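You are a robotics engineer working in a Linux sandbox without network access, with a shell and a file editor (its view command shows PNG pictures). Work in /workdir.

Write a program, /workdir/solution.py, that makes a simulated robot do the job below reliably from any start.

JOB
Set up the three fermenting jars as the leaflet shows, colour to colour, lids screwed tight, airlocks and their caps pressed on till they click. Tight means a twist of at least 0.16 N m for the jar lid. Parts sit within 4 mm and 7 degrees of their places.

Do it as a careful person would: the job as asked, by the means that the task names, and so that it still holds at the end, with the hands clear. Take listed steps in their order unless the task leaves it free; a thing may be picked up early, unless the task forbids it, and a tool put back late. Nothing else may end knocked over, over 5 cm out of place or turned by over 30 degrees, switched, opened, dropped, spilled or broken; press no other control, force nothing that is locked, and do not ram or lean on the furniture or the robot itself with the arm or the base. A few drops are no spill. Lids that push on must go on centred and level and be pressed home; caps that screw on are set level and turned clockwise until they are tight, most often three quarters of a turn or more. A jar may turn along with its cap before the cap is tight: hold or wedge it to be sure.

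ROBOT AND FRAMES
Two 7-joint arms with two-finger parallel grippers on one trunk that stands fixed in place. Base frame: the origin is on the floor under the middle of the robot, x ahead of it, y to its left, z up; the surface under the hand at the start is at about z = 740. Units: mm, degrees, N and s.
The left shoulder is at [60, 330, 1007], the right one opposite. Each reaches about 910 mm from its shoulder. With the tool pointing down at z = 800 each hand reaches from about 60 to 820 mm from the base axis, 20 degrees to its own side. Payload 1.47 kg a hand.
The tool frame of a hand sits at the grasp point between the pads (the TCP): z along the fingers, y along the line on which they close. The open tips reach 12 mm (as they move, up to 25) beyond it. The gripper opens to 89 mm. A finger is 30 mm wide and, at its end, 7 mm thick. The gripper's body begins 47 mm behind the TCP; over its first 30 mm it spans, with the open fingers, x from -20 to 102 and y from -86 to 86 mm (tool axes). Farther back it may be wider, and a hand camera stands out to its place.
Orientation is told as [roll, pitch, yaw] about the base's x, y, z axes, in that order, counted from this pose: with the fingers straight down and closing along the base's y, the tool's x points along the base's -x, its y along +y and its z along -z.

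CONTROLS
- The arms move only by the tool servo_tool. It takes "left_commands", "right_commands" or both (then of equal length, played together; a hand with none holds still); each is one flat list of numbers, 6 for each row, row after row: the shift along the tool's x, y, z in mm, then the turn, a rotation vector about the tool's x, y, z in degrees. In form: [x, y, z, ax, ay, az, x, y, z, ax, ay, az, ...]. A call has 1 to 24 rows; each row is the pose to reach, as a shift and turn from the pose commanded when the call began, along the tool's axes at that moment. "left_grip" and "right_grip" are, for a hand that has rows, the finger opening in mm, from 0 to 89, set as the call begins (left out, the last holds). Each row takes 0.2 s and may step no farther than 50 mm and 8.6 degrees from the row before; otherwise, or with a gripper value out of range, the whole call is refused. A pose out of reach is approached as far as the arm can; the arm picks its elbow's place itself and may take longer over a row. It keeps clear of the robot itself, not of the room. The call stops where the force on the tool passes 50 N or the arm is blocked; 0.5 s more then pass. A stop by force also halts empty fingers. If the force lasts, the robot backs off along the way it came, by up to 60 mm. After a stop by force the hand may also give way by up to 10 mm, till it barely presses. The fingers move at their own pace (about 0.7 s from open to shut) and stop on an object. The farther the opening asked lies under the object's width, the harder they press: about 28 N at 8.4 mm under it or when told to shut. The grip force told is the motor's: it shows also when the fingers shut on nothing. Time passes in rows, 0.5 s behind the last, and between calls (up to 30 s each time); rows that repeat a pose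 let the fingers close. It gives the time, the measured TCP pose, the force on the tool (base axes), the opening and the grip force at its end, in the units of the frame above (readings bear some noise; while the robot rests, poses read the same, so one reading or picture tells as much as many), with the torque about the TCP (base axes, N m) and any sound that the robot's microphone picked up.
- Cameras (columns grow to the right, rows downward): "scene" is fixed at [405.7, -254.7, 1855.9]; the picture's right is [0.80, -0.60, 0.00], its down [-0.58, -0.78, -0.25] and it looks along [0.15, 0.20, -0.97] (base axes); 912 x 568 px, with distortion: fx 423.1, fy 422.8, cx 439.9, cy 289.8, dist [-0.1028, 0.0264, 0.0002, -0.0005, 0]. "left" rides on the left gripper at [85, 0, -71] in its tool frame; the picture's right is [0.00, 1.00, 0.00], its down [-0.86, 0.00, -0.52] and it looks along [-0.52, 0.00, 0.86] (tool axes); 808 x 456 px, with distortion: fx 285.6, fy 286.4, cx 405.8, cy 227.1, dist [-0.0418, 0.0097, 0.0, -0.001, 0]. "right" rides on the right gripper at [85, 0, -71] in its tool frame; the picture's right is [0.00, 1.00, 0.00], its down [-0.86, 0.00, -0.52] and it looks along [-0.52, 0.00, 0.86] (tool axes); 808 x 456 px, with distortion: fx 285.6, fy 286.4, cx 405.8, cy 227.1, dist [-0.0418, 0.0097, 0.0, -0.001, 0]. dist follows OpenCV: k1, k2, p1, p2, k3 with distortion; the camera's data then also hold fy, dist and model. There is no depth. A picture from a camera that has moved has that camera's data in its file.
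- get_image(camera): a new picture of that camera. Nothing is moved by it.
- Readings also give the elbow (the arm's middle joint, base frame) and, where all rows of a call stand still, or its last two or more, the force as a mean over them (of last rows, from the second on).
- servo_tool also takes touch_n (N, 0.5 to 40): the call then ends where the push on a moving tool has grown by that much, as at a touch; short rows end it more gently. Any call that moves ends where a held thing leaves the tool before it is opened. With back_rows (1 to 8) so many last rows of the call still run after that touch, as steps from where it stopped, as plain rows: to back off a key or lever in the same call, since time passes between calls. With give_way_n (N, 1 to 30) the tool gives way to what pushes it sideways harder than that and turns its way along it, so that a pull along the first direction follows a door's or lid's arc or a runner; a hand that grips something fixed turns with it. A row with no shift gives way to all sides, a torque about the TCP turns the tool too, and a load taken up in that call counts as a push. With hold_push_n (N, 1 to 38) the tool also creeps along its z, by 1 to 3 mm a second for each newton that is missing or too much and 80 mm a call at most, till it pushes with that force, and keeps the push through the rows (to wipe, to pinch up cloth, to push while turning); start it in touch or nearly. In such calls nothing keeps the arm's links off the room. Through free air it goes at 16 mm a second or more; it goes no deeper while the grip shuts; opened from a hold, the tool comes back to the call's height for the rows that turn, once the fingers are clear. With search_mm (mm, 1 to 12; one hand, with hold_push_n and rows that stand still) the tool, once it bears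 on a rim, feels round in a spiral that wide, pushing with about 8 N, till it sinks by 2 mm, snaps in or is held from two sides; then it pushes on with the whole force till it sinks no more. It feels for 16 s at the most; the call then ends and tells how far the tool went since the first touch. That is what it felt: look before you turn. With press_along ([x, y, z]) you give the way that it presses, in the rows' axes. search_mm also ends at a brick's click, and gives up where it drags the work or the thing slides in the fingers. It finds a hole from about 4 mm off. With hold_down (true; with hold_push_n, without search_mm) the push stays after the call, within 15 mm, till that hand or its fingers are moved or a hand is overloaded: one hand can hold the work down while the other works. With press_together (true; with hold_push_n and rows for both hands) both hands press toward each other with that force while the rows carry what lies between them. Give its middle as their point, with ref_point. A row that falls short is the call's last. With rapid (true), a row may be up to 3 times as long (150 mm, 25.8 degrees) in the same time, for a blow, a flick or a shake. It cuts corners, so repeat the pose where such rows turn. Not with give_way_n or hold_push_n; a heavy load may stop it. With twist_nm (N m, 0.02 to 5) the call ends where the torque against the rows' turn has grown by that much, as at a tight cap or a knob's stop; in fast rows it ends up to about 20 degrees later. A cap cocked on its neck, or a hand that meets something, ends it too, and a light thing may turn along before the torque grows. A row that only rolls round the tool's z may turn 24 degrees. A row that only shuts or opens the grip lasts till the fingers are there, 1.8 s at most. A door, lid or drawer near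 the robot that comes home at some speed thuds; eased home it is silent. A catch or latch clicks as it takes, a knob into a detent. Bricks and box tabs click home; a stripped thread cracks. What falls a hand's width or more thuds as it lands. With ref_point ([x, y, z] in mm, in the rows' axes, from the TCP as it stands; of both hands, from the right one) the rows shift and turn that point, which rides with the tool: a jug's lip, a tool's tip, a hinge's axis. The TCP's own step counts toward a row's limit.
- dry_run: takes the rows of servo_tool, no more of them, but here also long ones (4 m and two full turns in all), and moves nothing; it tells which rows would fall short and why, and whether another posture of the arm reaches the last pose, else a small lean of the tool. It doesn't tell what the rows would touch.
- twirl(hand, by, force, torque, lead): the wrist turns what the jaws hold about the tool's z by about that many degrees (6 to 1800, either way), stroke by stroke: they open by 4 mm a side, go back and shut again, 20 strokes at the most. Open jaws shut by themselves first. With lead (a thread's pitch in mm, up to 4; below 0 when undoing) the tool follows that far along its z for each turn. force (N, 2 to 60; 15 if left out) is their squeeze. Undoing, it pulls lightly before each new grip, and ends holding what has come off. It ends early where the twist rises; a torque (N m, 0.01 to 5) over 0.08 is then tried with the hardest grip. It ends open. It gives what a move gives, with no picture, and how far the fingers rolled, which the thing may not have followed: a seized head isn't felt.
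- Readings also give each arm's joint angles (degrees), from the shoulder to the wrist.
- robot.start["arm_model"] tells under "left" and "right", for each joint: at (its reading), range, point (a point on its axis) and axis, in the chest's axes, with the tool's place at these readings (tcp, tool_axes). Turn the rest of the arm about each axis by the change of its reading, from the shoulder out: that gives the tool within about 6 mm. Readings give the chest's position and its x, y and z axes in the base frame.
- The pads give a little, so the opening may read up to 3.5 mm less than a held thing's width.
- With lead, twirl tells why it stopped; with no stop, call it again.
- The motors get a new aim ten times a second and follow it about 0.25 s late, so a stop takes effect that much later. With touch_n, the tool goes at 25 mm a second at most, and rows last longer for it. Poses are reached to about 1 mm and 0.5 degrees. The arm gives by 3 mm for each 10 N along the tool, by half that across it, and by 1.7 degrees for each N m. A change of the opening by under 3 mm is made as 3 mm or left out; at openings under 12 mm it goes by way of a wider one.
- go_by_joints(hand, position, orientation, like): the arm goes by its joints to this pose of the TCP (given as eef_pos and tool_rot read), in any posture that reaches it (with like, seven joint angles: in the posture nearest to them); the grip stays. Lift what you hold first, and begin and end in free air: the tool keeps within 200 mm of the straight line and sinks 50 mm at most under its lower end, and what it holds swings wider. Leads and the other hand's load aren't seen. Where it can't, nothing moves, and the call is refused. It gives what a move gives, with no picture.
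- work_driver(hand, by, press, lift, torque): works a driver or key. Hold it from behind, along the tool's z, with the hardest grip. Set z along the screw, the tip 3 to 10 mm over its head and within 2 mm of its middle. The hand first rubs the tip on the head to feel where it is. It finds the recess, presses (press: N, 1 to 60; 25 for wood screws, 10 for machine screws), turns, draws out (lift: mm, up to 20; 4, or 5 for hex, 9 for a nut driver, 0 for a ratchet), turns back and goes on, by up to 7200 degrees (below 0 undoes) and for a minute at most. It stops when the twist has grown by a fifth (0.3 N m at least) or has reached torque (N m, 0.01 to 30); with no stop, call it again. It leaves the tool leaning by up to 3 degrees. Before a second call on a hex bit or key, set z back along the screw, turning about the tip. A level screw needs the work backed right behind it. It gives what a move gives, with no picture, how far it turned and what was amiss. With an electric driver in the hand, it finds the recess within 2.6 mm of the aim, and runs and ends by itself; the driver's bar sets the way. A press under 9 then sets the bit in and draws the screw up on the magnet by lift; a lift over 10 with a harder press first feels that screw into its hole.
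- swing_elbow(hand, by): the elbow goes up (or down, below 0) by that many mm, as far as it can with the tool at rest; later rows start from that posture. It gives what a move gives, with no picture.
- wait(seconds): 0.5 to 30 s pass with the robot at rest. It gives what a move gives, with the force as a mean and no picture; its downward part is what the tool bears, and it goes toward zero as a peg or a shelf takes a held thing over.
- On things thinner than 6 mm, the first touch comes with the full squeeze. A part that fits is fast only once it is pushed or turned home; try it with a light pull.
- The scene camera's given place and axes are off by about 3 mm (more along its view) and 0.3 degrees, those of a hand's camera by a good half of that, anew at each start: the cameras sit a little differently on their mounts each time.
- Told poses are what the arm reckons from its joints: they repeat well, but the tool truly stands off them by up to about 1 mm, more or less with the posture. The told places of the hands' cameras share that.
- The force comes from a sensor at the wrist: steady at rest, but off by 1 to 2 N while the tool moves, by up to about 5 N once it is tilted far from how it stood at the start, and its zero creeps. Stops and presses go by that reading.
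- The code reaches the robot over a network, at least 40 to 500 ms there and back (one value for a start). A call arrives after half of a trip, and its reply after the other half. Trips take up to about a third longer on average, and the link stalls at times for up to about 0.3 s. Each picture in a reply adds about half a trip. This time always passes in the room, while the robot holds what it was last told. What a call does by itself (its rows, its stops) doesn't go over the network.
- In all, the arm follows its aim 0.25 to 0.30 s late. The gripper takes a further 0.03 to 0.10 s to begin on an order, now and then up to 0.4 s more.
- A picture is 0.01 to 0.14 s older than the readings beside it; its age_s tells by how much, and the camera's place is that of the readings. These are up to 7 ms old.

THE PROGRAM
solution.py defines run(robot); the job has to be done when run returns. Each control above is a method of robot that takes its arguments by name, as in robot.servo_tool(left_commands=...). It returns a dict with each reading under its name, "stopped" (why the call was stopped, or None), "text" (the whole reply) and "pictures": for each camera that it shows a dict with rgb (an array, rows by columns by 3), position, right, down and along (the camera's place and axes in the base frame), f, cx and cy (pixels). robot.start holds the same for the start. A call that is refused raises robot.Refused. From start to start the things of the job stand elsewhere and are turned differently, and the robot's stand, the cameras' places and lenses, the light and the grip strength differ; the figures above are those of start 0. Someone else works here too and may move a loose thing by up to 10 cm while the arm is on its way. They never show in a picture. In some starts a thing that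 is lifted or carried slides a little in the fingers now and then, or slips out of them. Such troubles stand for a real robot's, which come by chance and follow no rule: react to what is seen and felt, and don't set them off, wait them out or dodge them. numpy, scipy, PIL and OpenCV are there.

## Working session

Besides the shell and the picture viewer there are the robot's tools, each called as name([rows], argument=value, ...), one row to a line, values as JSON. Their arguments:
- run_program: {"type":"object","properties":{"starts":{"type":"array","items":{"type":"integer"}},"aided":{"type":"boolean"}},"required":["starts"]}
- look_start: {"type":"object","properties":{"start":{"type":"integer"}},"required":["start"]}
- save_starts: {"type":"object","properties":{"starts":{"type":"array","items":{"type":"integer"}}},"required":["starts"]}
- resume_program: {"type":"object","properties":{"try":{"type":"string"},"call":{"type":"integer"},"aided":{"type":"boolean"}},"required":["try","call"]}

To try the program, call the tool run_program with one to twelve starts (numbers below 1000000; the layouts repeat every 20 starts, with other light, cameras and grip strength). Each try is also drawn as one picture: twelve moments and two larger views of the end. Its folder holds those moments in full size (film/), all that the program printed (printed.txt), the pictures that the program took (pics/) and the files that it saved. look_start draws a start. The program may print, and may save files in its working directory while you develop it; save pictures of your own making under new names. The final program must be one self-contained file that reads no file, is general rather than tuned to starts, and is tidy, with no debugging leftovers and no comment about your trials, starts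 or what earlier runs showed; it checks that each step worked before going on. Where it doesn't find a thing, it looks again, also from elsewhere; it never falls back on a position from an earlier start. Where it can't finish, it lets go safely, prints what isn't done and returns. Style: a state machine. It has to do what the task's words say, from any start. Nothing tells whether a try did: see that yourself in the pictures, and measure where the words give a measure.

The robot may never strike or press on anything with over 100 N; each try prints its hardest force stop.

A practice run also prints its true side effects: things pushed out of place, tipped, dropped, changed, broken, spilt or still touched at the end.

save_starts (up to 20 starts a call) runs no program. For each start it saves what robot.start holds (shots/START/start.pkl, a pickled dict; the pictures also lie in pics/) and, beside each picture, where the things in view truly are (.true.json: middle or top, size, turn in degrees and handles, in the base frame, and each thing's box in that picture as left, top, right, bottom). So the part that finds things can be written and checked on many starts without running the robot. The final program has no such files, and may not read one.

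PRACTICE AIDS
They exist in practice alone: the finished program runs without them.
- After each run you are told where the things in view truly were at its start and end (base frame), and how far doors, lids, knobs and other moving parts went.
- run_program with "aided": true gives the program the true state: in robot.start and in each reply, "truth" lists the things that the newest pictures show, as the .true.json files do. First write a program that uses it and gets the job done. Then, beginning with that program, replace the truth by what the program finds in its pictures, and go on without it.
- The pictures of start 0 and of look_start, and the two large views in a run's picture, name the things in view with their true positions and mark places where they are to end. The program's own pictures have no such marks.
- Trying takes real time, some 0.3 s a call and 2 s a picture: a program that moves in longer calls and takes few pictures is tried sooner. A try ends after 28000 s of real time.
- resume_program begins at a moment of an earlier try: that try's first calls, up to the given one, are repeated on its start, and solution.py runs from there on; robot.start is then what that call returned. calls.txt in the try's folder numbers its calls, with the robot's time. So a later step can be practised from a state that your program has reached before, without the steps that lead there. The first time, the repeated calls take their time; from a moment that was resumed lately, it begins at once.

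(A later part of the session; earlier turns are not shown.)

run_program(starts=[1,3,4,5,7,8,9,10], aided=true)

```text
start 1: the program ran to its end; ended at 984 s after 388 calls; force stops 0; side effects: none; picture: runs/014_start1/film.png
truly, at the start (base frame, mm): jar stand middle [590.0, -100.0, 755.0], turned -90.0 degrees; cabbage jar middle [861.0, 293.0, 778.0], turned -110.0 degrees; pickling weight middle [743.0, 131.0, 752.0], turned -48.0 degrees; airlock bell middle [805.0, -324.0, 755.0], turned 45.0 degrees; beetroot jar middle [718.0, 305.0, 778.0], turned -52.0 degrees; pickling weight middle [487.0, -19.0, 752.0], turned 151.0 degrees; airlock bell middle [783.0, -495.0, 755.0], turned 142.0 degrees; carrot jar middle [429.0, 80.0, 778.0], turned -157.0 degrees; pickling weight middle [658.0, 145.0, 752.0], turned -124.0 degrees; airlock bell middle [825.0, -505.0, 755.0], turned -137.0 degrees; wooden tamper middle [607.0, -430.0, 799.0], turned 144.0 degrees; date slate middle [492.0, -92.0, 770.0], turned -74.0 degrees; jar lid middle [528.0, 209.0, 751.0], turned -76.0 degrees; airlock cup middle [406.0, -284.0, 757.0], turned -105.0 degrees; airlock cap middle [502.0, -531.0, 746.0], turned 172.0 degrees; jar lid middle [724.0, -63.0, 751.0], turned -49.0 degrees
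truly, at the end (base frame, mm): jar stand middle [590.0, -100.0, 755.0], turned -90.0 degrees; cabbage jar middle [596.0, -23.0, 790.0], turned -90.0 degrees; pickling weight middle [598.0, -22.0, 812.0], turned -49.0 degrees; beetroot jar middle [595.0, -99.0, 790.0], turned 180.0 degrees; pickling weight middle [595.0, -179.0, 812.0], turned 117.0 degrees; carrot jar middle [596.0, -176.0, 790.0], turned 180.0 degrees; pickling weight middle [592.0, -100.0, 812.0], turned -167.0 degrees; wooden tamper middle [594.0, -236.0, 811.0], turned 85.0 degrees; date slate middle [596.0, 38.0, 782.0], turned -90.0 degrees; jar lid middle [596.0, -23.0, 827.0], turned 148.0 degrees; airlock cup middle [596.0, -23.0, 865.0], turned -63.0 degrees; airlock cap middle [596.0, -23.0, 898.0], turned -130.0 degrees; jar lid middle [595.0, -99.0, 828.0], turned -90.0 degrees; airlock cup middle [595.0, -99.0, 865.0], turned 179.0 degrees; airlock cap middle [595.0, -99.0, 898.0], turned -11.0 degrees; jar lid middle [596.0, -176.0, 827.0], turned 1.0 degrees
51]
      x80 measure slate True 0.45 moved [ 0.2  2.4 -0. ] [ 0.  -0.   0.2] true-est [ 0.8 -0.5  0.1]
   908 approach r [489.9 -90.1 866. ] yaw -74 lean 15 o 19.6 j [39, 15, -5, 116, -16, 55, -62]
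      lower 5 from [-0.3 -0.2 40.8] to [ 0.1  0.3 -0.7] touch False  F [ 0.5  0.9 -0.1] M [-0.11, 0.07, -0.01] o 19.6
   916 grasp r [490.3 -87.3 800.8] yaw -74 lean 15 o 6.0 j [41, 22, -7, 118, -16, 46, -61]
   921 carry r [596.   43.  842.7] yaw -90 lean 15 o 6.0 j [41, 55, -4, 55, -8, 81, -49]
      x81 in hand slate [-0.4 -0.  -0.2  0.  -0.4 -0. ] score 0.41 true-est [ 0.3 -0.8 -0.5]
      lower 5 from [-0.6 -0.3 30.9] to [0.8 0.1 7.9] touch True part-goal [ 1.1 -0.  -0.1] F [0.8 1.  0.1] M [-0.1, 0.09, -0.01] o 6.0
   927 seat r [595.8  42.9 813. ] yaw -90 lean 15 o 6.0 j [42, 55, -7, 58, -6, 76, -49]
      x82 sits slate True 0.42 true-est [ 1.3 -0.5  0.1]
   933 verify r [595.3  39.1 943.7] yaw -90 lean 0 o 14.8 j [36, 38, -2, 67, 1, 75, -56]
== 933 cpu 31 tamper at [ 606.6 -429.7  798.5] -> stand: right w 24 cost 0.1 leans [0, 0] psi [-5, -85]
      x83 measure tamper True 0.45 moved [-0.5  1.   0. ] [ 0. -0.  0.] true-est [ 0.9 -1.3  0.5]
   938 approach r [ 604.8 -429.9  927.3] yaw 165 lean 0 o 37.9 j [15, 20, -29, 100, 11, 62, -3]
      lower 5 from [-0.  -0.5 39.8] to [-0.3  0.8  0.1] touch False  F [0.2 0.3 0. ] M [-0.02, 0.04, 0.01] o 37.9
   946 grasp r [ 605.9 -427.8  861.5] yaw 165 lean 0 o 23.6 j [14, 25, -27, 105, 14, 53, -5]
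   952 carry r [ 593.6 -235.3  903.9] yaw 105 lean 0 o 23.6 j [35, 19, -28, 106, 11, 58, 78]
      x84 in hand tamper [ 0.2  0.1  0.  -0.   0.2  0. ] score 0.32 true-est [ 0.4 -1.6  0.7] tilt 1
      lower 5 from [ 0.1  0.4 30.8] to [-0.  -0.3  7.5] touch True part-goal [ 0.1 -0.5 -0.5] F [0.4 0.3 0.6] M [-0.05, 0.08, -0.01] o 23.6
   958 seat r [ 594.  -235.9  873.7] yaw 105 lean 0 o 23.6 j [34, 22, -27, 108, 12, 54, 77]
      x85 sits tamper True 0.28 true-est [ 0.1 -0.3  0.5]
   964 verify r [ 593.3 -236.   942. ] yaw 105 lean 0 o 32.4 j [35, 16, -28, 102, 9, 63, 79]
      x88 sits green cap True 0.65 true-est [ 0.3 -0.3  0.1]
      x88 sits purple cap True 0.63
      x88 sits orange cap True 0.58
      x88 sits slate True 0.45 true-est [ 0.6 -0.7  0.1]
      x88 sits tamper True 0.23 true-est [ 0.2 -0.4  0.5]
   977 inspect r [ 589.9  -99.  1000.1] yaw -36 lean 0 o 32.4 j [19, 20, 5, 85, -2, 74, -119]
MB 326 cpu 32.429415663
   984 finish r [ 469.8 -460.4 1010.4] yaw 162 lean 0 o 32.4 j [-2, -9, -15, 119, -2, 70, 2]

start 3: the program ran to its end; ended at 1031 s after 459 calls; force stops 0; side effects: none; picture: runs/014_start3/film.png
truly, at the start (base frame, mm): jar stand middle [595.0, 102.0, 755.0], turned -91.0 degrees; cabbage jar middle [590.0, 363.0, 778.0], turned 169.0 degrees; pickling weight middle [341.0, 147.0, 752.0], turned 16.0 degrees; airlock bell middle [796.0, -105.0, 755.0], turned 119.0 degrees; beetroot jar middle [693.0, 238.0, 778.0], turned -99.0 degrees; pickling weight middle [701.0, 404.0, 752.0], turned 75.0 degrees; airlock bell middle [671.0, -562.0, 755.0], turned 164.0 degrees; carrot jar middle [792.0, 361.0, 778.0], turned 8.0 degrees; pickling weight middle [692.0, 317.0, 752.0], turned 178.0 degrees; airlock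 bell middle [628.0, -323.0, 755.0], turned -136.0 degrees; wooden tamper middle [717.0, -97.0, 799.0], turned -8.0 degrees; date slate middle [655.0, -142.0, 770.0], turned -55.0 degrees; jar lid middle [561.0, 440.0, 751.0], turned -180.0 degrees; airlock cup middle [423.0, -279.0, 757.0], turned 88.0 degrees; airlock cap middle [806.0, -307.0, 746.0], turned -97.0 degrees; jar lid middle [755.0, 154.0, 751.0], turned 12.0 degrees
truly, at the end (base frame, mm): jar stand middle [595.0, 102.0, 755.0], turned -92.0 degrees; cabbage jar middle [604.0, 179.0, 790.0], turned 178.0 degrees; beetroot jar middle [600.0, 101.0, 790.0], turned 178.0 degrees; carrot jar middle [598.0, 26.0, 790.0], turned -92.0 degrees; wooden tamper middle [594.0, -35.0, 811.0], turned 65.0 degrees; date slate middle [605.0, 240.0, 782.0], turned -92.0 degrees; jar lid middle [604.0, 179.0, 828.0], turned 14.0 degrees; airlock cup middle [603.0, 179.0, 865.0], turned -78.0 degrees; airlock cap middle [603.0, 179.0, 898.0], turned -56.0 degrees; jar lid middle [600.0, 101.0, 828.0], turned -124.0 degrees; airlock cup middle [600.0, 101.0, 865.0], turned -138.0 degrees; airlock cap middle [600.0, 101.0, 898.0], turned -20.0 degrees; jar lid middle [598.0, 26.0, 828.0], turned 124.0 degrees; airlock cup middle [598.0, 26.0, 865.0], turned -87.0 degrees; airlock cap middle [598.0, 26.0, 898.0], turned 75.0 degrees; drying block middle [697.0, -378.0, 748.0], turned -94.0 degrees
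 -0. -0.] true-est [1.6 1.6 0.5]
   951 approach l [ 650.2 -135.4  863.5] yaw 125 lean 30 o 19.7 j [22, 47, 20, 80, -7, 27, -17]
      lower 5 from [ 0.2  0.2 40.4] to [ 0.1 -0.1  0.4] touch False  F [-0.2 -1.1  0.4] M [0.21, -0.01, 0.05] o 19.7
   957 grasp l [ 649.4 -136.8  800.3] yaw 125 lean 30 o 6.0 j [23, 53, 18, 81, -8, 20, -17]
   965 carry l [607.2 246.4 841.6] yaw 88 lean 30 o 6.0 j [-32, 31, 34, 107, 17, 50, -105]
      x95 in hand slate [0.3 0.1 0.2 0.  0.4 0. ] score 0.29 true-est [0.2 1.3 0.5]
      x95 measure stand True 0.47 moved [-1.2 -0.7 -0. ] [-0.  0. -0.] true-est [0.9 0.9 0.1]
      lower 5 from [-0.1  0.5 31.9] to [0.4 0.2 7.6] touch True part-goal [ 0.6  0.4 -0.4] F [-0.2 -1.4  0.4] M [0.22, -0.01, 0.01] o 6.0
   970 seat l [605.3 246.6 811.6] yaw 88 lean 29 o 6.0 j [-30, 34, 34, 108, 16, 46, -106]
      x96 sits slate True 0.25 true-est [0.4 1.1 0.1]
   976 verify l [604.9 238.3 942.7] yaw 88 lean 0 o 14.9 j [-16, 19, 30, 100, -11, 64, -75]
== 976 cpu 34 tamper at [715.4 -98.6 798.5] -> stand: right w 24 cost 0.3 leans [15, 15] psi [-5, 65]
      x97 measure tamper True 0.47 moved [1.2 0.9 0. ] [ 0. -0.  0.] true-est [0.4 0.7 0.5]
   983 approach r [711.  -98.1 927.4] yaw -165 lean 15 o 37.7 j [27, 35, -9, 80, 5, 51, 2]
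      lower 5 from [-0.  -0.8 39.7] to [-0.   0.5  0.2] touch False  F [ 0.  -0.9  0.5] M [0.12, 0.05, 0.04] o 37.7
   990 grasp r [712.8 -98.1 862.1] yaw -165 lean 15 o 24.0 j [28, 40, -10, 84, 8, 42, 1]
   996 carry r [593.7 -38.6 903.5] yaw -92 lean 15 o 24.0 j [21, 25, 4, 97, 15, 52, -72]
      x98 in hand tamper [ 0.   0.1 -0.1  0.   0.4  0. ] score 0.41 true-est [-0.4  0.5 -0.5] tilt 1
      lower 5 from [ 0.4 -0.2 31. ] to [0.  0.2 8.6] touch True part-goal [ 0.6 -0.1  0.6] F [ 0.2 -0.8  0.6] M [0.1, 0.0, 0.02] o 24.0
   1002 seat r [594.3 -38.4 874.1] yaw -92 lean 15 o 24.0 j [21, 27, 5, 99, 14, 48, -72]
      x99 sits tamper True 0.26 true-est [-0.6 -0.6  0.5]
   1007 verify r [594.2 -34.5 941.5] yaw -92 lean 0 o 33.1 j [28, 29, 2, 82, -1, 69, -58]
      x102 sits green cap True 0.57 true-est [-0.2  0.1  0.1]
      x102 sits purple cap True 0.66
      x102 sits orange cap True 0.51
      x102 sits slate True 0.39 true-est [-0.1  0.2  0.1]
      x102 sits tamper True 0.31 true-est [-1.  -0.7  0.5]
   1023 inspect r [ 595.4  101.  1000.1] yaw -21 lean 3 o 33.1 j [35, 50, 10, 39, -8, 88, -118]
MB 322 cpu 35.645121408
   1031 finish r [ 470.5 -459.8 1010.4] yaw 162 lean 0 o 33.1 j [1, -9, -18, 119, -3, 70, 3]

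start 4: the program ran to its end; ended at 969 s after 448 calls; force stops 0; side effects: none; picture: runs/014_start4/film.png
truly, at the start (base frame, mm): jar stand middle [521.0, 27.0, 755.0], turned 4.0 degrees; cabbage jar middle [593.0, 169.0, 778.0], turned 70.0 degrees; pickling weight middle [510.0, 158.0, 752.0], turned -56.0 degrees; airlock bell middle [566.0, -503.0, 755.0], turned -63.0 degrees; beetroot jar middle [763.0, 389.0, 778.0], turned 143.0 degrees; pickling weight middle [606.0, 278.0, 752.0], turned -79.0 degrees; airlock bell middle [589.0, -226.0, 755.0], turned 153.0 degrees; carrot jar middle [662.0, 436.0, 778.0], turned 146.0 degrees; pickling weight middle [796.0, 190.0, 752.0], turned -166.0 degrees; airlock bell middle [774.0, -60.0, 755.0], turned -162.0 degrees; wooden tamper middle [624.0, -289.0, 799.0], turned -63.0 degrees; date slate middle [730.0, 191.0, 770.0], turned 125.0 degrees; jar lid middle [450.0, 375.0, 751.0], turned -114.0 degrees; airlock cup middle [626.0, -90.0, 757.0], turned 129.0 degrees; airlock cap middle [470.0, -307.0, 746.0], turned -44.0 degrees; jar lid middle [521.0, 255.0, 751.0], turned 90.0 degrees
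truly, at the end (base frame, mm): jar stand middle [521.0, 27.0, 755.0], turned 3.0 degrees; cabbage jar middle [445.0, 28.0, 790.0], turned 95.0 degrees; beetroot jar middle [522.0, 32.0, 790.0], turned -177.0 degrees; pickling weight middle [520.0, 33.0, 812.0], turned -104.0 degrees; carrot jar middle [598.0, 37.0, 790.0], turned -177.0 degrees; pickling weight middle [446.0, 29.0, 812.0], turned -178.0 degrees; wooden tamper middle [657.0, 39.0, 811.0], turned -59.0 degrees; date slate middle [384.0, 24.0, 782.0], turned -176.0 degrees; jar lid middle [445.0, 28.0, 828.0], turned 134.0 degrees; airlock cup middle [445.0, 28.0, 865.0], turned -87.0 degrees; airlock cap middle [445.0, 28.0, 898.0], turned 6.0 degrees; jar lid middle [522.0, 32.0, 827.0], turned -12.0 degrees; airlock cup middle [522.0, 32.0, 865.0], turned -88.0 degrees; airlock cap middle [522.0, 32.0, 898.0], turned 153.0 degrees; jar lid middle [598.0, 37.0, 827.0], turned 161.0 degrees; airlock cup middle [598.0, 37.0, 865.0], turned -72.0 degrees
late [-1.3  0.3 -2.1 -0.  -0.5  0.1] score 0.48 true-est [ 0.5 -0.3 -1.4]
      x96 measure stand True 0.56 moved [ 0.9  2.2 -0. ] [ 0. -0. -0.] true-est [-1.9 -1.6  0.1]
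      lower 5 from [-0.2  0.3 31.2] to [-0.  -0.3 27.1] touch True part-goal [ 0.1 -0.3 19.1] F [-0.9 -0.1  0.2] M [0.08, 0.05, 0.02] o 6.1
   908 seat l [381.5  25.3 841.5] yaw 3 lean 15 o 6.1 j [-4, 3, 50, 141, -26, 30, -109]
      x97 in hand slate [ 0.1  0.3  0.1 -0.  -0.2  0.1] score 0.52 true-est [ 0.2 -1.  -1.2]
      lower 5 from [-1.3 -0.  31.1] to [-0.2 -0.6  9.6] touch True part-goal [-1.  -0.5  1.6] F [-0.8 -0.4 -0.3] M [0.04, 0.02, 0.0] o 6.1
   913 seat l [379.9  24.8 812.8] yaw 4 lean 14 o 6.1 j [-2, 9, 47, 140, -37, 28, -100]
      x98 sits slate True 0.49 true-est [-0.9 -2.1  0.1]
   918 verify l [385.1  26.3 943.5] yaw 4 lean 0 o 14.7 j [0, -5, 42, 125, 4, 58, -136]
== 918 cpu 40 tamper at [ 624.2 -290.   798.5] -> stand: right w 24 cost 0.9 leans [15, 15] psi [-5, -32]
      x99 measure tamper True 0.53 moved [-0.3 -0.2  0. ] [ 0. -0.  0.] true-est [0.1 1.2 0.5]
   927 approach r [ 618.9 -289.6  925.6] yaw 180 lean 15 o 38.1 j [-10, 10, 15, 116, -6, 39, 9]
      lower 5 from [-0.2 -0.2 40.6] to [ 0.7  0.  -0.5] touch False  F [-0.5  0.4  0.4] M [-0.06, -0.1, -0.02] o 38.1
   933 grasp r [ 620.5 -290.2  861. ] yaw 180 lean 15 o 23.7 j [-9, 17, 14, 120, -9, 29, 11]
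   939 carry r [655.3  40.4 903.9] yaw -177 lean 15 o 23.7 j [20, 41, 21, 75, -26, 55, 44]
      x100 in hand tamper [-0.   0.1 -0.2 -0.   0.6 -0. ] score 0.42 true-est [-0.6  1.1  1. ]
      x100 measure stand True 0.34 moved [-1.1 -2.1  0. ] [ 0. -0.  0.] true-est [-0.8  0.6  0.1]
      lower 5 from [ 0.4  0.  31.6] to [0.1 0.4 7.6] touch True part-goal [ 0.1  0.4 -0.4] F [-0.3  0.   0.5] M [-0.02, -0.03, -0.01] o 23.7
   944 seat r [654.5  38.9 873.1] yaw -177 lean 15 o 23.7 j [20, 43, 20, 76, -27, 52, 45]
      x101 sits tamper True 0.38 true-est [-0.5  0.5  0.5]
   949 verify r [657.   38.8 942.9] yaw -177 lean 3 o 32.3 j [23, 55, 22, 41, -18, 84, 34]
      x104 sits green cap True 0.69 true-est [0.1 1.6 0.1]
      x104 sits purple cap True 0.69
      x104 sits orange cap True 0.65
      x104 sits slate True 0.50 true-est [ 0.5 -0.1  0.1]
      x104 sits tamper True 0.34 true-est [-0.3  0.1  0.5]
   961 inspect r [ 521.8   26.9 1000. ] yaw -22 lean 0 o 32.3 j [1, 30, 50, 82, -22, 78, -106]
MB 324 cpu 42.143204556
   968 finish r [ 470.1 -460.6 1010.7] yaw 162 lean 0 o 32.3 j [-44, -10, 24, 119, 4, 70, -3]

start 5: the program ran to its end; ended at 1247 s after 547 calls; force stops 0; side effects: none; picture: runs/014_start5/film.png
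truly, at the start (base frame, mm): jar stand middle [579.0, -193.0, 755.0], turned -92.0 degrees; cabbage jar middle [667.0, 85.0, 778.0], turned -118.0 degrees; pickling weight middle [466.0, 95.0, 752.0], turned 117.0 degrees; airlock bell middle [708.0, -74.0, 755.0], turned 18.0 degrees; beetroot jar middle [660.0, 346.0, 778.0], turned -85.0 degrees; pickling weight middle [476.0, -20.0, 752.0], turned 78.0 degrees; airlock bell middle [643.0, -563.0, 755.0], turned -162.0 degrees; carrot jar middle [865.0, 225.0, 778.0], turned -133.0 degrees; pickling weight middle [418.0, 211.0, 752.0], turned -29.0 degrees; airlock bell middle [471.0, -464.0, 755.0], turned -93.0 degrees; wooden tamper middle [672.0, -128.0, 799.0], turned -96.0 degrees; date slate middle [791.0, -375.0, 770.0], turned -44.0 degrees; jar lid middle [706.0, 212.0, 751.0], turned 168.0 degrees; airlock cup middle [507.0, -566.0, 757.0], turned -112.0 degrees; airlock cap middle [650.0, -634.0, 746.0], turned -133.0 degrees; jar lid middle [726.0, -5.0, 751.0], turned 163.0 degrees
truly, at the end (base frame, mm): jar stand middle [579.0, -193.0, 755.0], turned -93.0 degrees; cabbage jar middle [589.0, -117.0, 790.0], turned 177.0 degrees; beetroot jar middle [585.0, -193.0, 790.0], turned 178.0 degrees; carrot jar middle [581.0, -270.0, 790.0], turned 177.0 degrees; wooden tamper middle [578.0, -329.0, 811.0], turned 165.0 degrees; date slate middle [591.0, -56.0, 782.0], turned 87.0 degrees; jar lid middle [589.0, -117.0, 827.0], turned 33.0 degrees; airlock cup middle [589.0, -117.0, 865.0], turned -60.0 degrees; airlock cap middle [589.0, -117.0, 898.0], turned -87.0 degrees; jar lid middle [585.0, -193.0, 828.0], turned 105.0 degrees; airlock cup middle [585.0, -193.0, 865.0], turned -73.0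 degrees; airlock cap middle [585.0, -193.0, 898.0], turned -147.0 degrees; jar lid middle [581.0, -270.0, 827.0], turned -65.0 degrees; airlock cup middle [581.0, -270.0, 865.0], turned -62.0 degrees; airlock cap middle [581.0, -270.0, 898.0], turned -18.0 degrees; drying block middle [725.0, -455.0, 748.0], turned -90.0 degrees
1178 recover l [370.6 384.1 936.8] yaw -120 lean 56 o 26.9 j [-7, -42, 28, 169, -52, 47, 113]
== 1178 cpu 54 tamper at [380.  400.  798.5] -> stand: left w 24 cost 3.6 leans [0, 0] psi [2, 7] VIA [380. 200. 740.]
      x118 measure tamper True 0.41 moved [0.8 1.  0. ] [ 0. -0.  0.] true-est [0.2 0.  0.5]
   1181 approach l [380.2 400.1 927.1] yaw -165 lean 0 o 37.6 j [16, -28, -26, 148, -14, 59, 14]
      lower 5 from [-0.   0.  40.4] to [-0.3  0.3 -0.5] touch False  F [-0.1  0.   0. ] M [-0.02, -0.02, -0.01] o 37.6
   1187 grasp l [380.6 401.3 861.8] yaw -166 lean 0 o 23.7 j [16, -21, -29, 154, -14, 45, 13]
      x119 in hand tamper [-0.3  0.2 -0.3  0.  -0.3  0. ] score 0.49 true-est [-0.1  0.1  0.4]
      lower 4 from [-0.6  0.6 16. ] to [ 1.2 -0.8  5.9] touch True part-goal [-198.3  527.5  -12. ] F [0.1 0.3 0.4] M [-0.03, 0.02, -0.02] o 23.7
   1198 set_down l [380.1 200.  927. ] yaw 165 lean 0 o 32.3 j [35, -22, -12, 145, -5, 56, 11]
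== 1198 cpu 55 tamper at [380.  200.  798.5] -> stand: right w 24 cost 0.6 leans [0, 0] psi [1, -78]
      x120 measure tamper True 0.44 moved [-0.  -1.3  0. ] [ 0. -0.  0.] true-est [ 0.  -0.7  0.5]
   1204 approach r [380.5 199.9 925.8] yaw -120 lean 0 o 38.1 j [51, 32, 10, 80, -6, 68, 3]
      lower 5 from [-0.7 -0.  40.4] to [ 0.5 -0.4 -0.6] touch False  F [-0.3  0.6 -0.5] M [-0.11, -0.05, 0.02] o 38.1
   1211 grasp r [380.5 198.3 861.7] yaw -120 lean 0 o 23.7 j [51, 35, 10, 86, -7, 60, 3]
   1219 carry r [ 577.7 -329.2  905.5] yaw 102 lean 0 o 23.7 j [21, 14, -22, 112, 6, 56, 74]
      x121 in hand tamper [-0.  -0.2 -1.   0.  -0.   0. ] score 0.36 true-est [-0.1 -0.6 -0.9] tilt 1
      lower 5 from [ 0.  -0.7 31.1] to [-0.1  0.5  8.5] touch True part-goal [ 0.5 -0.   0.5] F [-0.4  0.3  0. ] M [-0.11, -0.05, 0.02] o 23.7
   1224 seat r [ 577.8 -328.2  873.5] yaw 102 lean 0 o 23.7 j [21, 16, -22, 114, 7, 51, 73]
      x122 sits tamper True 0.33 true-est [-0.  -0.2  0.6]
   1229 verify r [ 577.5 -328.4  942.3] yaw 102 lean 0 o 32.3 j [21, 11, -22, 109, 4, 61, 75]
      x125 sits green cap True 0.64 true-est [ 0.6 -1.2  0. ]
      x125 sits purple cap True 0.67
      x125 sits orange cap True 0.57
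      x125 sits slate True 0.40 true-est [ 0.1 -1.9  0. ]
      x125 sits tamper True 0.24 true-est [ 0.2 -0.9  0.6]
   1240 inspect r [ 579.6 -192.3  999.6] yaw -45 lean 0 o 32.3 j [11, 12, 4, 97, -1, 71, -119]
MB 322 cpu 56.223971077
   1247 finish r [ 470.2 -460.4 1010.4] yaw 162 lean 0 o 32.3 j [-7, -9, -10, 119, -2, 70, 2]

start 7: the program ran to its end; ended at 1017 s after 406 calls; force stops 0; side effects: none; picture: runs/014_start7/film.png
truly, at the start (base frame, mm): jar stand middle [507.0, -60.0, 755.0], turned -94.0 degrees; cabbage jar middle [538.0, 434.0, 778.0], turned -78.0 degrees; pickling weight middle [645.0, -96.0, 752.0], turned -77.0 degrees; airlock bell middle [565.0, -362.0, 755.0], turned -140.0 degrees; beetroot jar middle [598.0, 258.0, 778.0], turned 133.0 degrees; pickling weight middle [755.0, 302.0, 752.0], turned -55.0 degrees; airlock bell middle [594.0, -174.0, 755.0], turned -6.0 degrees; carrot jar middle [751.0, 199.0, 778.0], turned -79.0 degrees; pickling weight middle [368.0, 215.0, 752.0], turned -143.0 degrees; airlock bell middle [500.0, -451.0, 755.0], turned -147.0 degrees; wooden tamper middle [599.0, 133.0, 799.0], turned -90.0 degrees; date slate middle [787.0, -265.0, 770.0], turned 48.0 degrees; jar lid middle [722.0, 404.0, 751.0], turned -109.0 degrees; airlock cup middle [667.0, -302.0, 757.0], turned 91.0 degrees; airlock cap middle [805.0, -366.0, 746.0], turned 170.0 degrees; jar lid middle [739.0, 81.0, 751.0], turned -149.0 degrees
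truly, at the end (base frame, mm): jar stand middle [507.0, -60.0, 755.0], turned -95.0 degrees; cabbage jar middle [520.0, 16.0, 790.0], turned -95.0 degrees; pickling weight middle [515.0, -61.0, 812.0], turned -67.0 degrees; airlock bell middle [518.0, 15.0, 878.0], turned -102.0 degrees; beetroot jar middle [513.0, -60.0, 790.0], turned 85.0 degrees; pickling weight middle [506.0, -137.0, 812.0], turned -119.0 degrees; airlock bell middle [505.0, -136.0, 878.0], turned 37.0 degrees; carrot jar middle [505.0, -137.0, 790.0], turned 175.0 degrees; pickling weight middle [519.0, 18.0, 812.0], turned -145.0 degrees; airlock bell middle [513.0, -60.0, 878.0], turned -121.0 degrees; wooden tamper middle [500.0, -197.0, 811.0], turned -65.0 degrees; date slate middle [525.0, 77.0, 782.0], turned -95.0 degrees; jar lid middle [520.0, 16.0, 828.0], turned 100.0 degrees; airlock cup middle [520.0, 16.0, 865.0], turned 68.0 degrees; airlock cap middle [520.0, 16.0, 898.0], turned -163.0 degrees; jar lid middle [513.0, -60.0, 828.0], turned 72.0 degrees
si [-134, 40]
      x83 measure slate True 0.49 moved [ 0.3 -0.3 -0. ] [ 0.   0.  -0.3] true-est [-0.1 -0.2  0.1]
   934 approach r [ 784.5 -267.5  866.8] yaw 48 lean 15 o 19.6 j [10, 52, -13, 60, 24, 60, 124]
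      lower 5 from [-0.  -0.6 40.1] to [ 0.4  0.4 -0.2] touch False  F [-0.1  0.7 -1.5] M [-0.04, -0.04, -0.03] o 19.6
   941 grasp r [ 784.9 -267.3  801.2] yaw 47 lean 15 o 5.9 j [10, 56, -12, 63, 26, 52, 122]
   952 carry r [527.2  81.3 843.3] yaw -96 lean 15 o 5.9 j [35, 49, 16, 66, -22, 80, -31]
      x84 in hand slate [ 0.2 -0.  -0.1  0.   0.2 -0. ] score 0.42 true-est [0.1 0.5 0.2]
      lower 5 from [-0.6  0.7 31. ] to [0.2 0.1 7.9] touch True part-goal [ 0.3  0.2 -0.1] F [ 0.   0.9 -1.6] M [-0.15, -0.01, -0.02] o 5.9
   958 seat r [524.8  80.3 813.3] yaw -95 lean 15 o 5.9 j [35, 50, 16, 69, -22, 76, -30]
      x85 sits slate True 0.38 true-est [1.1 0.2 0.1]
   964 verify r [524.5  75.6 943.1] yaw -95 lean 0 o 14.8 j [25, 31, 21, 80, -12, 70, -37]
== 964 cpu 31 tamper at [598.9 132.5 798.5] -> stand: right w 24 cost 0.7 leans [15, 15] psi [5, 61]
      x86 measure tamper True 0.42 moved [-0.3  0.2  0. ] [0. 0. 0.] true-est [0.4 0.3 0.5]
   967 approach r [596.5 129.7 926.1] yaw -135 lean 15 o 38.0 j [31, 39, 14, 73, -9, 54, 0]
      lower 5 from [ 0.3 -0.4 40.1] to [ 0.1  0.6 -0.6] touch False  F [-0.1  0.9 -1.3] M [-0.09, -0.04, -0.05] o 38.0
   974 grasp r [595.8 130.5 861.3] yaw -135 lean 15 o 23.9 j [31, 43, 13, 79, -10, 44, 1]
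   982 carry r [ 498.3 -199.6  904.1] yaw -110 lean 15 o 23.9 j [6, -3, 6, 134, 19, 42, -71]
      x87 in hand tamper [-0.2  0.1 -0.2 -0.   0.4 -0. ] score 0.39 true-est [ 0.2  0.4 -0.2] tilt 1
      lower 5 from [-0.2  0.2 30.8] to [0.3 0.1 8.2] touch True part-goal [ 0.2 -0.2  0.2] F [-0.1  0.4 -1.4] M [-0.03, -0.05, -0.03] o 23.9
   988 seat r [ 499.  -199.6  873.6] yaw -110 lean 15 o 23.9 j [6, 1, 7, 135, 20, 38, -73]
      x88 sits tamper True 0.22 true-est [-0.3 -0.4  0.5]
   993 verify r [ 500.3 -197.1  942.4] yaw -110 lean 0 o 32.4 j [7, 0, 10, 122, 0, 59, -53]
      x91 sits green cap True 0.62 true-est [0.9 0.6 0. ]
      x91 sits purple cap True 0.64
      x91 sits orange cap True 0.64
      x91 sits slate True 0.36 true-est [0.5 0.4 0.1]
      x91 sits tamper True 0.18 true-est [-0.2 -0.4  0.5]
   1009 inspect r [ 506.6  -59.6 1000.1] yaw -29 lean 0 o 32.4 j [5, 10, 28, 101, -5, 70, -117]
MB 322 cpu 32.556451067
   1017 finish r [ 469.5 -460.3 1009. ] yaw 162 lean 0 o 32.4 j [-24, -9, 6, 120, 1, 69, -1]

start 8: the program ran to its end; ended at 1010 s after 434 calls; force stops 1, the hardest at 50 N; side effects: none; picture: runs/014_start8/film.png
truly, at the start (base frame, mm): jar stand middle [533.0, -67.0, 755.0], turned -94.0 degrees; cabbage jar middle [738.0, -47.0, 778.0], turned 35.0 degrees; pickling weight middle [681.0, 57.0, 752.0], turned -29.0 degrees; airlock bell middle [744.0, -191.0, 755.0], turned -54.0 degrees; beetroot jar middle [610.0, 171.0, 778.0], turned -69.0 degrees; pickling weight middle [539.0, 278.0, 752.0], turned 57.0 degrees; airlock bell middle [745.0, -115.0, 755.0], turned 156.0 degrees; carrot jar middle [664.0, 447.0, 778.0], turned -20.0 degrees; pickling weight middle [470.0, 198.0, 752.0], turned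 -139.0 degrees; airlock bell middle [640.0, -392.0, 755.0], turned -151.0 degrees; wooden tamper middle [431.0, -169.0, 799.0], turned 116.0 degrees; date slate middle [737.0, 249.0, 770.0], turned -91.0 degrees; jar lid middle [625.0, 267.0, 751.0], turned -112.0 degrees; airlock cup middle [655.0, -170.0, 757.0], turned -81.0 degrees; airlock cap middle [841.0, -472.0, 746.0], turned -99.0 degrees; jar lid middle [876.0, 260.0, 751.0], turned 167.0 degrees
truly, at the end (base frame, mm): jar stand middle [534.0, -67.0, 755.0], turned -95.0 degrees; cabbage jar middle [546.0, 9.0, 790.0], turned 84.0 degrees; pickling weight middle [532.0, -143.0, 812.0], turned -62.0 degrees; beetroot jar middle [539.0, -68.0, 790.0], turned 175.0 degrees; pickling weight middle [538.0, -66.0, 812.0], turned 37.0 degrees; carrot jar middle [533.0, -143.0, 790.0], turned -95.0 degrees; pickling weight middle [544.0, 9.0, 812.0], turned -145.0 degrees; wooden tamper middle [526.0, -203.0, 811.0], turned 66.0 degrees; date slate middle [551.0, 71.0, 782.0], turned -95.0 degrees; jar lid middle [546.0, 9.0, 827.0], turned 61.0 degrees; airlock cup middle [546.0, 9.0, 865.0], turned -51.0 degrees; airlock cap middle [546.0, 9.0, 898.0], turned -22.0 degrees; jar lid middle [539.0, -68.0, 828.0], turned 45.0 degrees; airlock cup middle [539.0, -68.0, 865.0], turned -171.0 degrees; airlock cap middle [539.0, -68.0, 898.0], turned -53.0 degrees; jar lid middle [533.0, -143.0, 828.0], turned 70.0 degrees
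t [-0.5  0.9  0.1]
   937 approach l [736.9 251.6 866.2] yaw -91 lean 15 o 19.9 j [-5, 50, 12, 62, 6, 68, 90]
      lower 5 from [ 0.2  0.5 40.3] to [ 0.1 -0.3 -0.7] touch False  F [ 0.5 -0.1 -0.1] M [0.01, 0.1, -0.03] o 19.9
   944 grasp l [737.9 251.7 801.1] yaw -92 lean 15 o 6.1 j [-5, 54, 12, 66, 7, 61, 87]
   950 carry l [551.3  74.1 843.6] yaw -95 lean 15 o 6.1 j [6, 23, 19, 112, 11, 42, 100]
      x94 in hand slate [-0.3 -0.1 -0.3  0.   0.1 -0. ] score 0.50 true-est [0.  1.1 0.5]
      lower 5 from [-0.8 -0.5 31. ] to [0.2 0.  8.2] touch True part-goal [0.2 0.3 0.2] F [ 0.9 -0.2  0. ] M [-0.05, 0.13, -0.04] o 6.1
   956 seat l [551.4  73.7 813.2] yaw -95 lean 15 o 6.1 j [7, 26, 18, 113, 10, 38, 100]
      x95 sits slate True 0.43 true-est [0.6 2.2 0.1]
   961 verify l [552.2  69.6 942.9] yaw -95 lean 0 o 14.8 j [14, 18, 16, 98, -6, 64, 116]
== 961 cpu 33 tamper at [ 431.5 -169.5  798.5] -> stand: right w 24 cost 0.1 leans [0, 0] psi [-53, -95]
      x96 measure tamper True 0.50 moved [-0.9  0.6  0. ] [-0.  -0.  -0.1] true-est [ 0.4 -0.1  0.5]
   968 approach r [ 431.3 -169.6  927.7] yaw 150 lean 0 o 38.0 j [5, -10, 18, 134, 4, 55, 50]
      lower 5 from [-0.3  0.7 40.1] to [-0.4 -0.7  0.2] touch False  F [ 0.2 -0.3  0.4] M [0.07, 0.01, -0.02] o 38.0
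   975 grasp r [ 430.4 -169.6  862.6] yaw 150 lean 0 o 23.2 j [5, -4, 18, 140, 2, 44, 52]
   980 carry r [ 526.  -204.6  903.8] yaw 100 lean 0 o 23.2 j [0, 7, 16, 120, -2, 53, 97]
      x97 in hand tamper [-0.  -0.2 -0.1  0.1 -0.2  0. ] score 0.42 true-est [ 0.8 -0.7 -0.3] tilt 1
      x97 measure stand True 0.48 moved [-0.3  1.7  0. ] [-0.  0.  0.] true-est [ 0.8 -0.4  0.1]
      lower 5 from [ 0.1 -0.2 31.7] to [ 0.1 -0.4  8.5] touch True part-goal [-0.5 -0.2  0.5] F [ 0.  -0.3  0.8] M [0.05, 0.01, -0.02] o 23.2
   986 seat r [ 526.3 -203.1  874.5] yaw 100 lean 0 o 23.2 j [0, 10, 15, 122, -3, 50, 98]
      x98 sits tamper True 0.30 true-est [-0.5  0.3  0.5]
   990 verify r [ 526.3 -202.5  942.4] yaw 100 lean 0 o 32.5 j [0, 4, 15, 116, -1, 60, 97]
      x101 sits green cap True 0.66 true-est [0.9 0.6 0. ]
      x101 sits purple cap True 0.67
      x101 sits orange cap True 0.59
      x101 sits slate True 0.40 true-est [0.3 0.8 0.1]
      x101 sits tamper True 0.26 true-est [-0.2  0.1  0.5]
   1002 inspect r [ 533.6  -67.2 1000.1] yaw -31 lean 0 o 32.5 j [-12, 18, 48, 96, -14, 73, -110]
MB 326 cpu 34.102734164
   1010 finish r [ 470.9 -459.8 1011.2] yaw 162 lean 0 o 32.5 j [-45, -10, 26, 119, 5, 70, -4]

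start 9: the program ran to its end; ended at 991 s after 398 calls; force stops 0; side effects: none; picture: runs/014_start9/film.png
truly, at the start (base frame, mm): jar stand middle [468.0, -25.0, 755.0], turned 0.0 degrees; cabbage jar middle [534.0, 293.0, 778.0], turned 144.0 degrees; pickling weight middle [795.0, 375.0, 752.0], turned -159.0 degrees; airlock bell middle [396.0, -206.0, 755.0], turned 42.0 degrees; beetroot jar middle [737.0, 110.0, 778.0], turned -70.0 degrees; pickling weight middle [642.0, 145.0, 752.0], turned 139.0 degrees; airlock bell middle [535.0, -247.0, 755.0], turned 105.0 degrees; carrot jar middle [894.0, 243.0, 778.0], turned -42.0 degrees; pickling weight middle [400.0, 350.0, 752.0], turned -27.0 degrees; airlock bell middle [519.0, -293.0, 755.0], turned -54.0 degrees; wooden tamper middle [794.0, -314.0, 799.0], turned -39.0 degrees; date slate middle [634.0, -294.0, 770.0], turned -21.0 degrees; jar lid middle [668.0, 434.0, 751.0], turned -34.0 degrees; airlock cup middle [514.0, -149.0, 757.0], turned 104.0 degrees; airlock cap middle [617.0, -462.0, 746.0], turned 22.0 degrees; jar lid middle [512.0, 94.0, 751.0], turned -105.0 degrees
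truly, at the end (base frame, mm): jar stand middle [468.0, -24.0, 755.0], turned -2.0 degrees; cabbage jar middle [392.0, -16.0, 790.0], turned 178.0 degrees; pickling weight middle [390.0, -18.0, 812.0], turned -178.0 degrees; airlock bell middle [543.0, -21.0, 878.0], turned 54.0 degrees; beetroot jar middle [468.0, -19.0, 790.0], turned -91.0 degrees; pickling weight middle [465.0, -19.0, 812.0], turned 123.0 degrees; carrot jar middle [544.0, -21.0, 790.0], turned -91.0 degrees; pickling weight middle [542.0, -20.0, 812.0], turned -60.0 degrees; airlock bell middle [390.0, -16.0, 878.0], turned -9.0 degrees; wooden tamper middle [604.0, -23.0, 811.0], turned 94.0 degrees; date slate middle [329.0, -15.0, 782.0], turned 178.0 degrees; jar lid middle [392.0, -16.0, 828.0], turned -168.0 degrees; airlock cup middle [392.0, -16.0, 865.0], turned 179.0 degrees; airlock cap middle [392.0, -16.0, 898.0], turned 81.0 degrees; jar lid middle [468.0, -19.0, 828.0], turned 91.0 degrees; airlock cup middle [468.0, -19.0, 865.0], turned 94.0 degrees
, 15] psi [-22, 121]
      x81 measure slate True 0.57 moved [ 0.2 -0.3 -0. ] [ 0.  -0.   0.3] true-est [-0.1  0.4  0.1]
   899 approach r [ 637.7 -294.9  866.4] yaw 159 lean 15 o 20.0 j [-2, 38, 5, 78, 3, 78, 22]
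      lower 5 from [ 0.5 -0.1 39.4] to [-0.5 -0.1 -0.2] touch False  F [-0.4 -0.2  0.6] M [0.02, -0.09, -0.03] o 20.0
   906 grasp r [ 637.3 -295.9  801.3] yaw 160 lean 15 o 5.9 j [-2, 43, 5, 81, 2, 70, 21]
   916 carry r [325.3 -16.5 842.6] yaw -2 lean 15 o 5.9 j [18, -4, 35, 147, -20, 30, -108]
      x82 in hand slate [-0.4  0.1 -0.2  0.  -0.1  0. ] score 0.49 true-est [-0.4 -0.4  0.6]
      lower 5 from [ 0.   0.2 31.4] to [0.5 0.  8.1] touch True part-goal [0.6 0.3 0.1] F [-0.4  0.5 -0.2] M [-0.07, -0.08, -0.03] o 5.9
   922 seat r [325.8 -14.8 813.1] yaw -2 lean 15 o 5.9 j [17, 2, 35, 147, -31, 26, -99]
      x83 sits slate True 0.49 true-est [-0.8 -0.4  0.2]
   928 verify r [329.  -14.4 943.1] yaw -2 lean 1 o 14.8 j [24, -10, 24, 131, 5, 58, -133]
== 928 cpu 32 tamper at [ 794.3 -314.3  798.5] -> stand: right w 24 cost 0.6 leans [15, 15] psi [-1, 109]
      x84 measure tamper True 0.47 moved [-0.5  0.6  0. ] [ 0. -0. -0.] true-est [ 0.2 -0.3  0.5]
   936 approach r [ 790.2 -315.4  928.5] yaw -180 lean 15 o 38.1 j [4, 45, -5, 63, 3, 58, 0]
      lower 5 from [ 0.5  0.6 40.4] to [-0.1 -0.2 -0.6] touch False  F [-0.3 -0.2 -0.2] M [0.02, -0.04, -0.01] o 38.1
   943 grasp r [ 789.8 -313.9  861.5] yaw -180 lean 15 o 23.7 j [4, 48, -4, 69, 4, 48, -1]
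   952 carry r [605.6 -28.6 902.6] yaw -47 lean 15 o 23.7 j [7, 40, 25, 76, -1, 72, -105]
      x85 in hand tamper [-0.1  0.1 -0.1  0.   0.3  0. ] score 0.42 true-est [-0.2 -0.4  0.4]
      lower 5 from [-0.2  0.5 30.6] to [0.5 0.  7.7] touch True part-goal [ 0.4  0.8 -0.3] F [-0.2 -0.3  1.1] M [0.03, -0.07, -0.03] o 23.7
   958 seat r [607.3 -25.8 873.3] yaw -47 lean 15 o 23.7 j [7, 42, 24, 77, -2, 68, -106]
      x86 sits tamper True 0.38 true-est [-0.4  0.4  0.4]
   963 verify r [604.5 -23.7 942.8] yaw -47 lean 0 o 32.6 j [14, 34, 21, 77, -12, 72, -97]
      x89 sits green cap True 0.70 true-est [0.1 0.9 0.1]
      x89 sits purple cap True 0.69
      x89 sits orange cap True 0.63
      x89 sits slate True 0.49 true-est [-1.2 -0.3  0.2]
      x89 sits tamper True 0.37 true-est [-0.4  0.5  0.4]
   982 inspect r [468.3 -24.6 999.8] yaw -23 lean 0 o 32.6 j [23, 7, 14, 104, -2, 70, -119]
MB 325 cpu 33.411250917
   990 finish r [ 469.6 -460.1 1011.6] yaw 162 lean 0 o 32.6 j [-10, -9, -7, 119, -1, 70, 2]

start 10: the program ran to its end; ended at 1031 s after 488 calls; force stops 0; side effects: none; picture: runs/014_start10/film.png
truly, at the start (base frame, mm): jar stand middle [598.0, 2.0, 755.0], turned -89.0 degrees; cabbage jar middle [794.0, 73.0, 778.0], turned 178.0 degrees; pickling weight middle [689.0, 201.0, 752.0], turned 97.0 degrees; airlock bell middle [652.0, -315.0, 755.0], turned 0.0 degrees; beetroot jar middle [548.0, 243.0, 778.0], turned -49.0 degrees; pickling weight middle [701.0, 71.0, 752.0], turned 164.0 degrees; airlock bell middle [515.0, -187.0, 755.0], turned 15.0 degrees; carrot jar middle [637.0, 460.0, 778.0], turned -129.0 degrees; pickling weight middle [676.0, 289.0, 752.0], turned -6.0 degrees; airlock bell middle [400.0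, -214.0, 755.0], turned 91.0 degrees; wooden tamper middle [696.0, -23.0, 799.0], turned -76.0 degrees; date slate middle [391.0, 98.0, 770.0], turned 1.0 degrees; jar lid middle [809.0, 361.0, 751.0], turned -93.0 degrees; airlock cup middle [548.0, -437.0, 757.0], turned -169.0 degrees; airlock cap middle [389.0, -360.0, 746.0], turned -5.0 degrees; jar lid middle [497.0, 25.0, 751.0], turned -128.0 degrees
truly, at the end (base frame, mm): jar stand middle [598.0, 2.0, 755.0], turned -89.0 degrees; cabbage jar middle [602.0, 79.0, 790.0], turned 91.0 degrees; beetroot jar middle [604.0, 3.0, 790.0], turned -89.0 degrees; carrot jar middle [604.0, -74.0, 790.0], turned 91.0 degrees; pickling weight middle [604.0, -74.0, 812.0], turned -23.0 degrees; wooden tamper middle [605.0, -134.0, 811.0], turned -1.0 degrees; date slate middle [601.0, 140.0, 782.0], turned 91.0 degrees; jar lid middle [602.0, 79.0, 828.0], turned 121.0 degrees; airlock cup middle [602.0, 79.0, 865.0], turned 137.0 degrees; airlock cap middle [602.0, 79.0, 898.0], turned 20.0 degrees; jar lid middle [604.0, 3.0, 827.0], turned -127.0 degrees; airlock cup middle [604.0, 3.0, 865.0], turned 51.0 degrees; airlock cap middle [604.0, 3.0, 898.0], turned 55.0 degrees; jar lid middle [604.0, -74.0, 828.0], turned -126.0 degrees; airlock cup middle [604.0, -74.0, 865.0], turned 59.0 degrees; airlock cap middle [604.0, -74.0, 898.0], turned -71.0 degrees
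-0.7  0.1]
   956 approach l [393.3  98.9 867. ] yaw -178 lean 15 o 20.1 j [14, 5, 17, 127, 8, 61, 28]
      lower 5 from [-0.3  0.5 40.6] to [ 0.5 -0.6 -0.4] touch False  F [-1.2 -0.2 -0.5] M [0.01, -0.16, -0.01] o 19.5
   961 grasp l [395.4  98.2 800.9] yaw -179 lean 15 o 5.9 j [15, 14, 17, 129, 6, 51, 28]
   969 carry l [602.  142.6 843.2] yaw -89 lean 15 o 5.9 j [9, 25, 6, 106, 16, 46, 94]
      x103 in hand slate [-0.2 -0.  -0.2 -0.  -0.3  0. ] score 0.47 true-est [-0.  -0.7  0.1]
      lower 5 from [-0.2 -0.1 30.7] to [ 0.5 -0.2  8.1] touch True part-goal [0.5 0.2 0. ] F [ 0.3 -0.2 -0.5] M [-0.05, 0.06, -0.01] o 5.9
   974 seat l [601.2 143.5 813.3] yaw -89 lean 14 o 5.9 j [9, 28, 6, 107, 16, 42, 94]
      x104 sits slate True 0.45 true-est [ 0.5 -0.1  0.1]
   979 verify l [600.5 139.8 942.5] yaw -89 lean 0 o 14.9 j [17, 21, 3, 93, -1, 66, 111]
== 979 cpu 38 tamper at [695.5 -22.3 798.5] -> stand: right w 24 cost 0.4 leans [15, 15] psi [-28, 62]
      x105 measure tamper True 0.41 moved [ 0.1 -0.5 -0. ] [0. 0. 0.] true-est [ 0.5 -0.2  0.5]
   986 approach r [690.8 -22.1 928.2] yaw -179 lean 15 o 38.1 j [17, 40, 17, 72, -22, 58, 38]
      lower 5 from [-0.1 -0.1 40. ] to [0.1 0.3 0. ] touch False  F [-0.2 -0.1 -0.4] M [0.01, -0.05, 0.01] o 38.1
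   992 grasp r [691.7 -22.5 861.6] yaw -180 lean 15 o 23.6 j [17, 44, 15, 77, -23, 49, 41]
   998 carry r [ 602.7 -137.3  902.9] yaw -104 lean 15 o 23.6 j [-15, 22, 34, 107, 1, 47, -60]
      x106 in hand tamper [-0.3  0.  -1.1  0.   0.   0. ] score 0.38 true-est [-0.8  0.1 -0.9]
      lower 5 from [-0.  -0.5 31.5] to [0.7 0.2 9. ] touch True part-goal [0.4 0.8 1. ] F [-0.1 -0.5  0. ] M [0.09, 0.0, 0.01] o 23.6
   1003 seat r [ 605.1 -138.   873.5] yaw -104 lean 15 o 23.6 j [-14, 25, 33, 108, 0, 43, -60]
      x107 sits tamper True 0.29 true-est [-0.5  0.6  0.5]
   1008 verify r [ 605.7 -135.4  942.2] yaw -105 lean 0 o 32.5 j [-5, 25, 30, 92, -13, 66, -48]
      x110 sits green cap True 0.60 true-est [0.9 0.9 0. ]
      x110 sits purple cap True 0.62
      x110 sits orange cap True 0.58
      x110 sits slate True 0.39 true-est [-0.5  0.7  0.1]
      x110 sits tamper True 0.25 true-est [-0.3  1.   0.5]
   1022 inspect r [ 597.7    1.5 1000.5] yaw -28 lean 0 o 32.5 j [6, 41, 45, 64, -28, 86, -107]
      elbow [   6.   41.   45.   64.  -28.   86. -107.] -> [  15.   36.   28.   64.  -16.   83. -112.]
MB 321 cpu 39.820451815
   1031 finish r [ 469.3 -460.1 1008.6] yaw 162 lean 1 o 32.5 j [-18, -9, 0, 120, 0, 69, 0]
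```

```bash
cd /workdir; for s in 1 3 4 5 7 8 9 10; do echo "S$s"; grep -n -E "Trouble|\*|Traceback|Error|Not done|sits .* False" runs/014_start$s/printed.txt | grep -v -E "heard: snap'\]|fingers rolled" | sed -E 's/ +/ /g' | cut -c1-170; echo "  snaps $(grep -c 'heard: snap' runs/014_start$s/printed.txt) rolled $(grep -o 'fingers rolled[^]]*' runs/014_start$s/printed.txt | grep -o '[0-9.]*' | tr '\n' ' ') seats: $(awk '/^==/{if(n>1)printf "%s x%d; ",name,n; n=0; name=$5 $6} / seat [lr]/{n++} END{if(n>1)printf "%s x%d",name,n}' runs/014_start$s/printed.txt)"; done
```

```text
S1
12:Trouble: the carrot jar, or something beside it, has been moved
  snaps 6 rolled 450.0 5 445.0 5 454.0 5  seats: orangeairlock x2; purpleairlock x2; 
S3
261:Trouble: the right arm did not get there (None)
294:Trouble: the purple cap does not go in
305:Trouble: the right arm did not get there (None)
  snaps 6 rolled 449.0 5 453.0 5 443.0 5  seats: cabbagejar x2; beetrootjar x2; greencap x4; purplecap x5; 
S4
36: * ['stopped in row 5 (left hand): the held thing left the tool; the commanded pose is now the measured one']
37:Trouble: the left arm did not get there (stopped in row 5 (left hand): the held thing left the tool; the commanded pose is now the measured one)
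151:Trouble: the stand is not where it was
158:Trouble: the stand is not where it was
233: * ['heard: thud', 'stopped in row 7 (right hand): the held thing left the tool; the commanded pose is now the measured one']
234:Trouble: the right arm did not get there (stopped in row 7 (right hand): the held thing left the tool; the commanded pose is now the measured one)
  snaps 6 rolled 446.0 5 434.0 5 431.0 5  seats: slateat x2; 
S5
277: * ['heard: thud', 'stopped in row 13 (right hand): the held thing left the tool; the commanded pose is now the measured one']
278:Trouble: the right arm did not get there (stopped in row 13 (right hand): the held thing left the tool; the commanded pose is now the measured one)
319:Trouble: the tamper is gone
346: * ['stopped in row 6 (right hand): the held thing left the tool; the commanded pose is now the measured one']
347:Trouble: the right arm did not get there (stopped in row 6 (right hand): the held thing left the tool; the commanded pose is now the measured one)
359:Trouble: no grip takes the tamper to its place
  snaps 6 rolled 440.0 5 451.0 5 429.0 5  seats: cabbagejar x2; 
S7
195: x61 sits bell False 0.14 true-est [-0.6 -0.2 3.6]
  snaps 6 rolled 450.0 5 448.0 5 435.0 5  seats: orangelid x2; 
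S8
175:Trouble: the orange airlock, or something beside it, has been moved
251:Trouble: the green cap does not go in
270:Trouble: the green cap does not go in
279: * ['stopped in row 2 (right hand): the force on the tool passed its limit at 50 N (the readings are from after the stop); the commanded pose is now the me']
280:Trouble: the right hand was stopped (stopped in row 2 (right hand): the force on the tool passed its limit at 50 N (the readings are from after the stop); the command
  snaps 6 rolled 446.0 5 456.0 5 437.0 5  seats: carrotjar x2; greencap x7; 
S9
  snaps 6 rolled 453.0 5 443.0 5 453.0 5  seats: beetrootjar x2; 
S10
25:Trouble: the fingers missed the beetroot jar
44:Trouble: the beetroot jar does not go in
58:Trouble: the beetroot jar does not go in
208:Trouble: the green airlock, or something beside it, has been moved
213:Trouble: the green airlock, or something beside it, has been moved
  snaps 6 rolled 436.0 5 445.0 5 445.0 5  seats: beetrootjar x8; greencap x4; 
```

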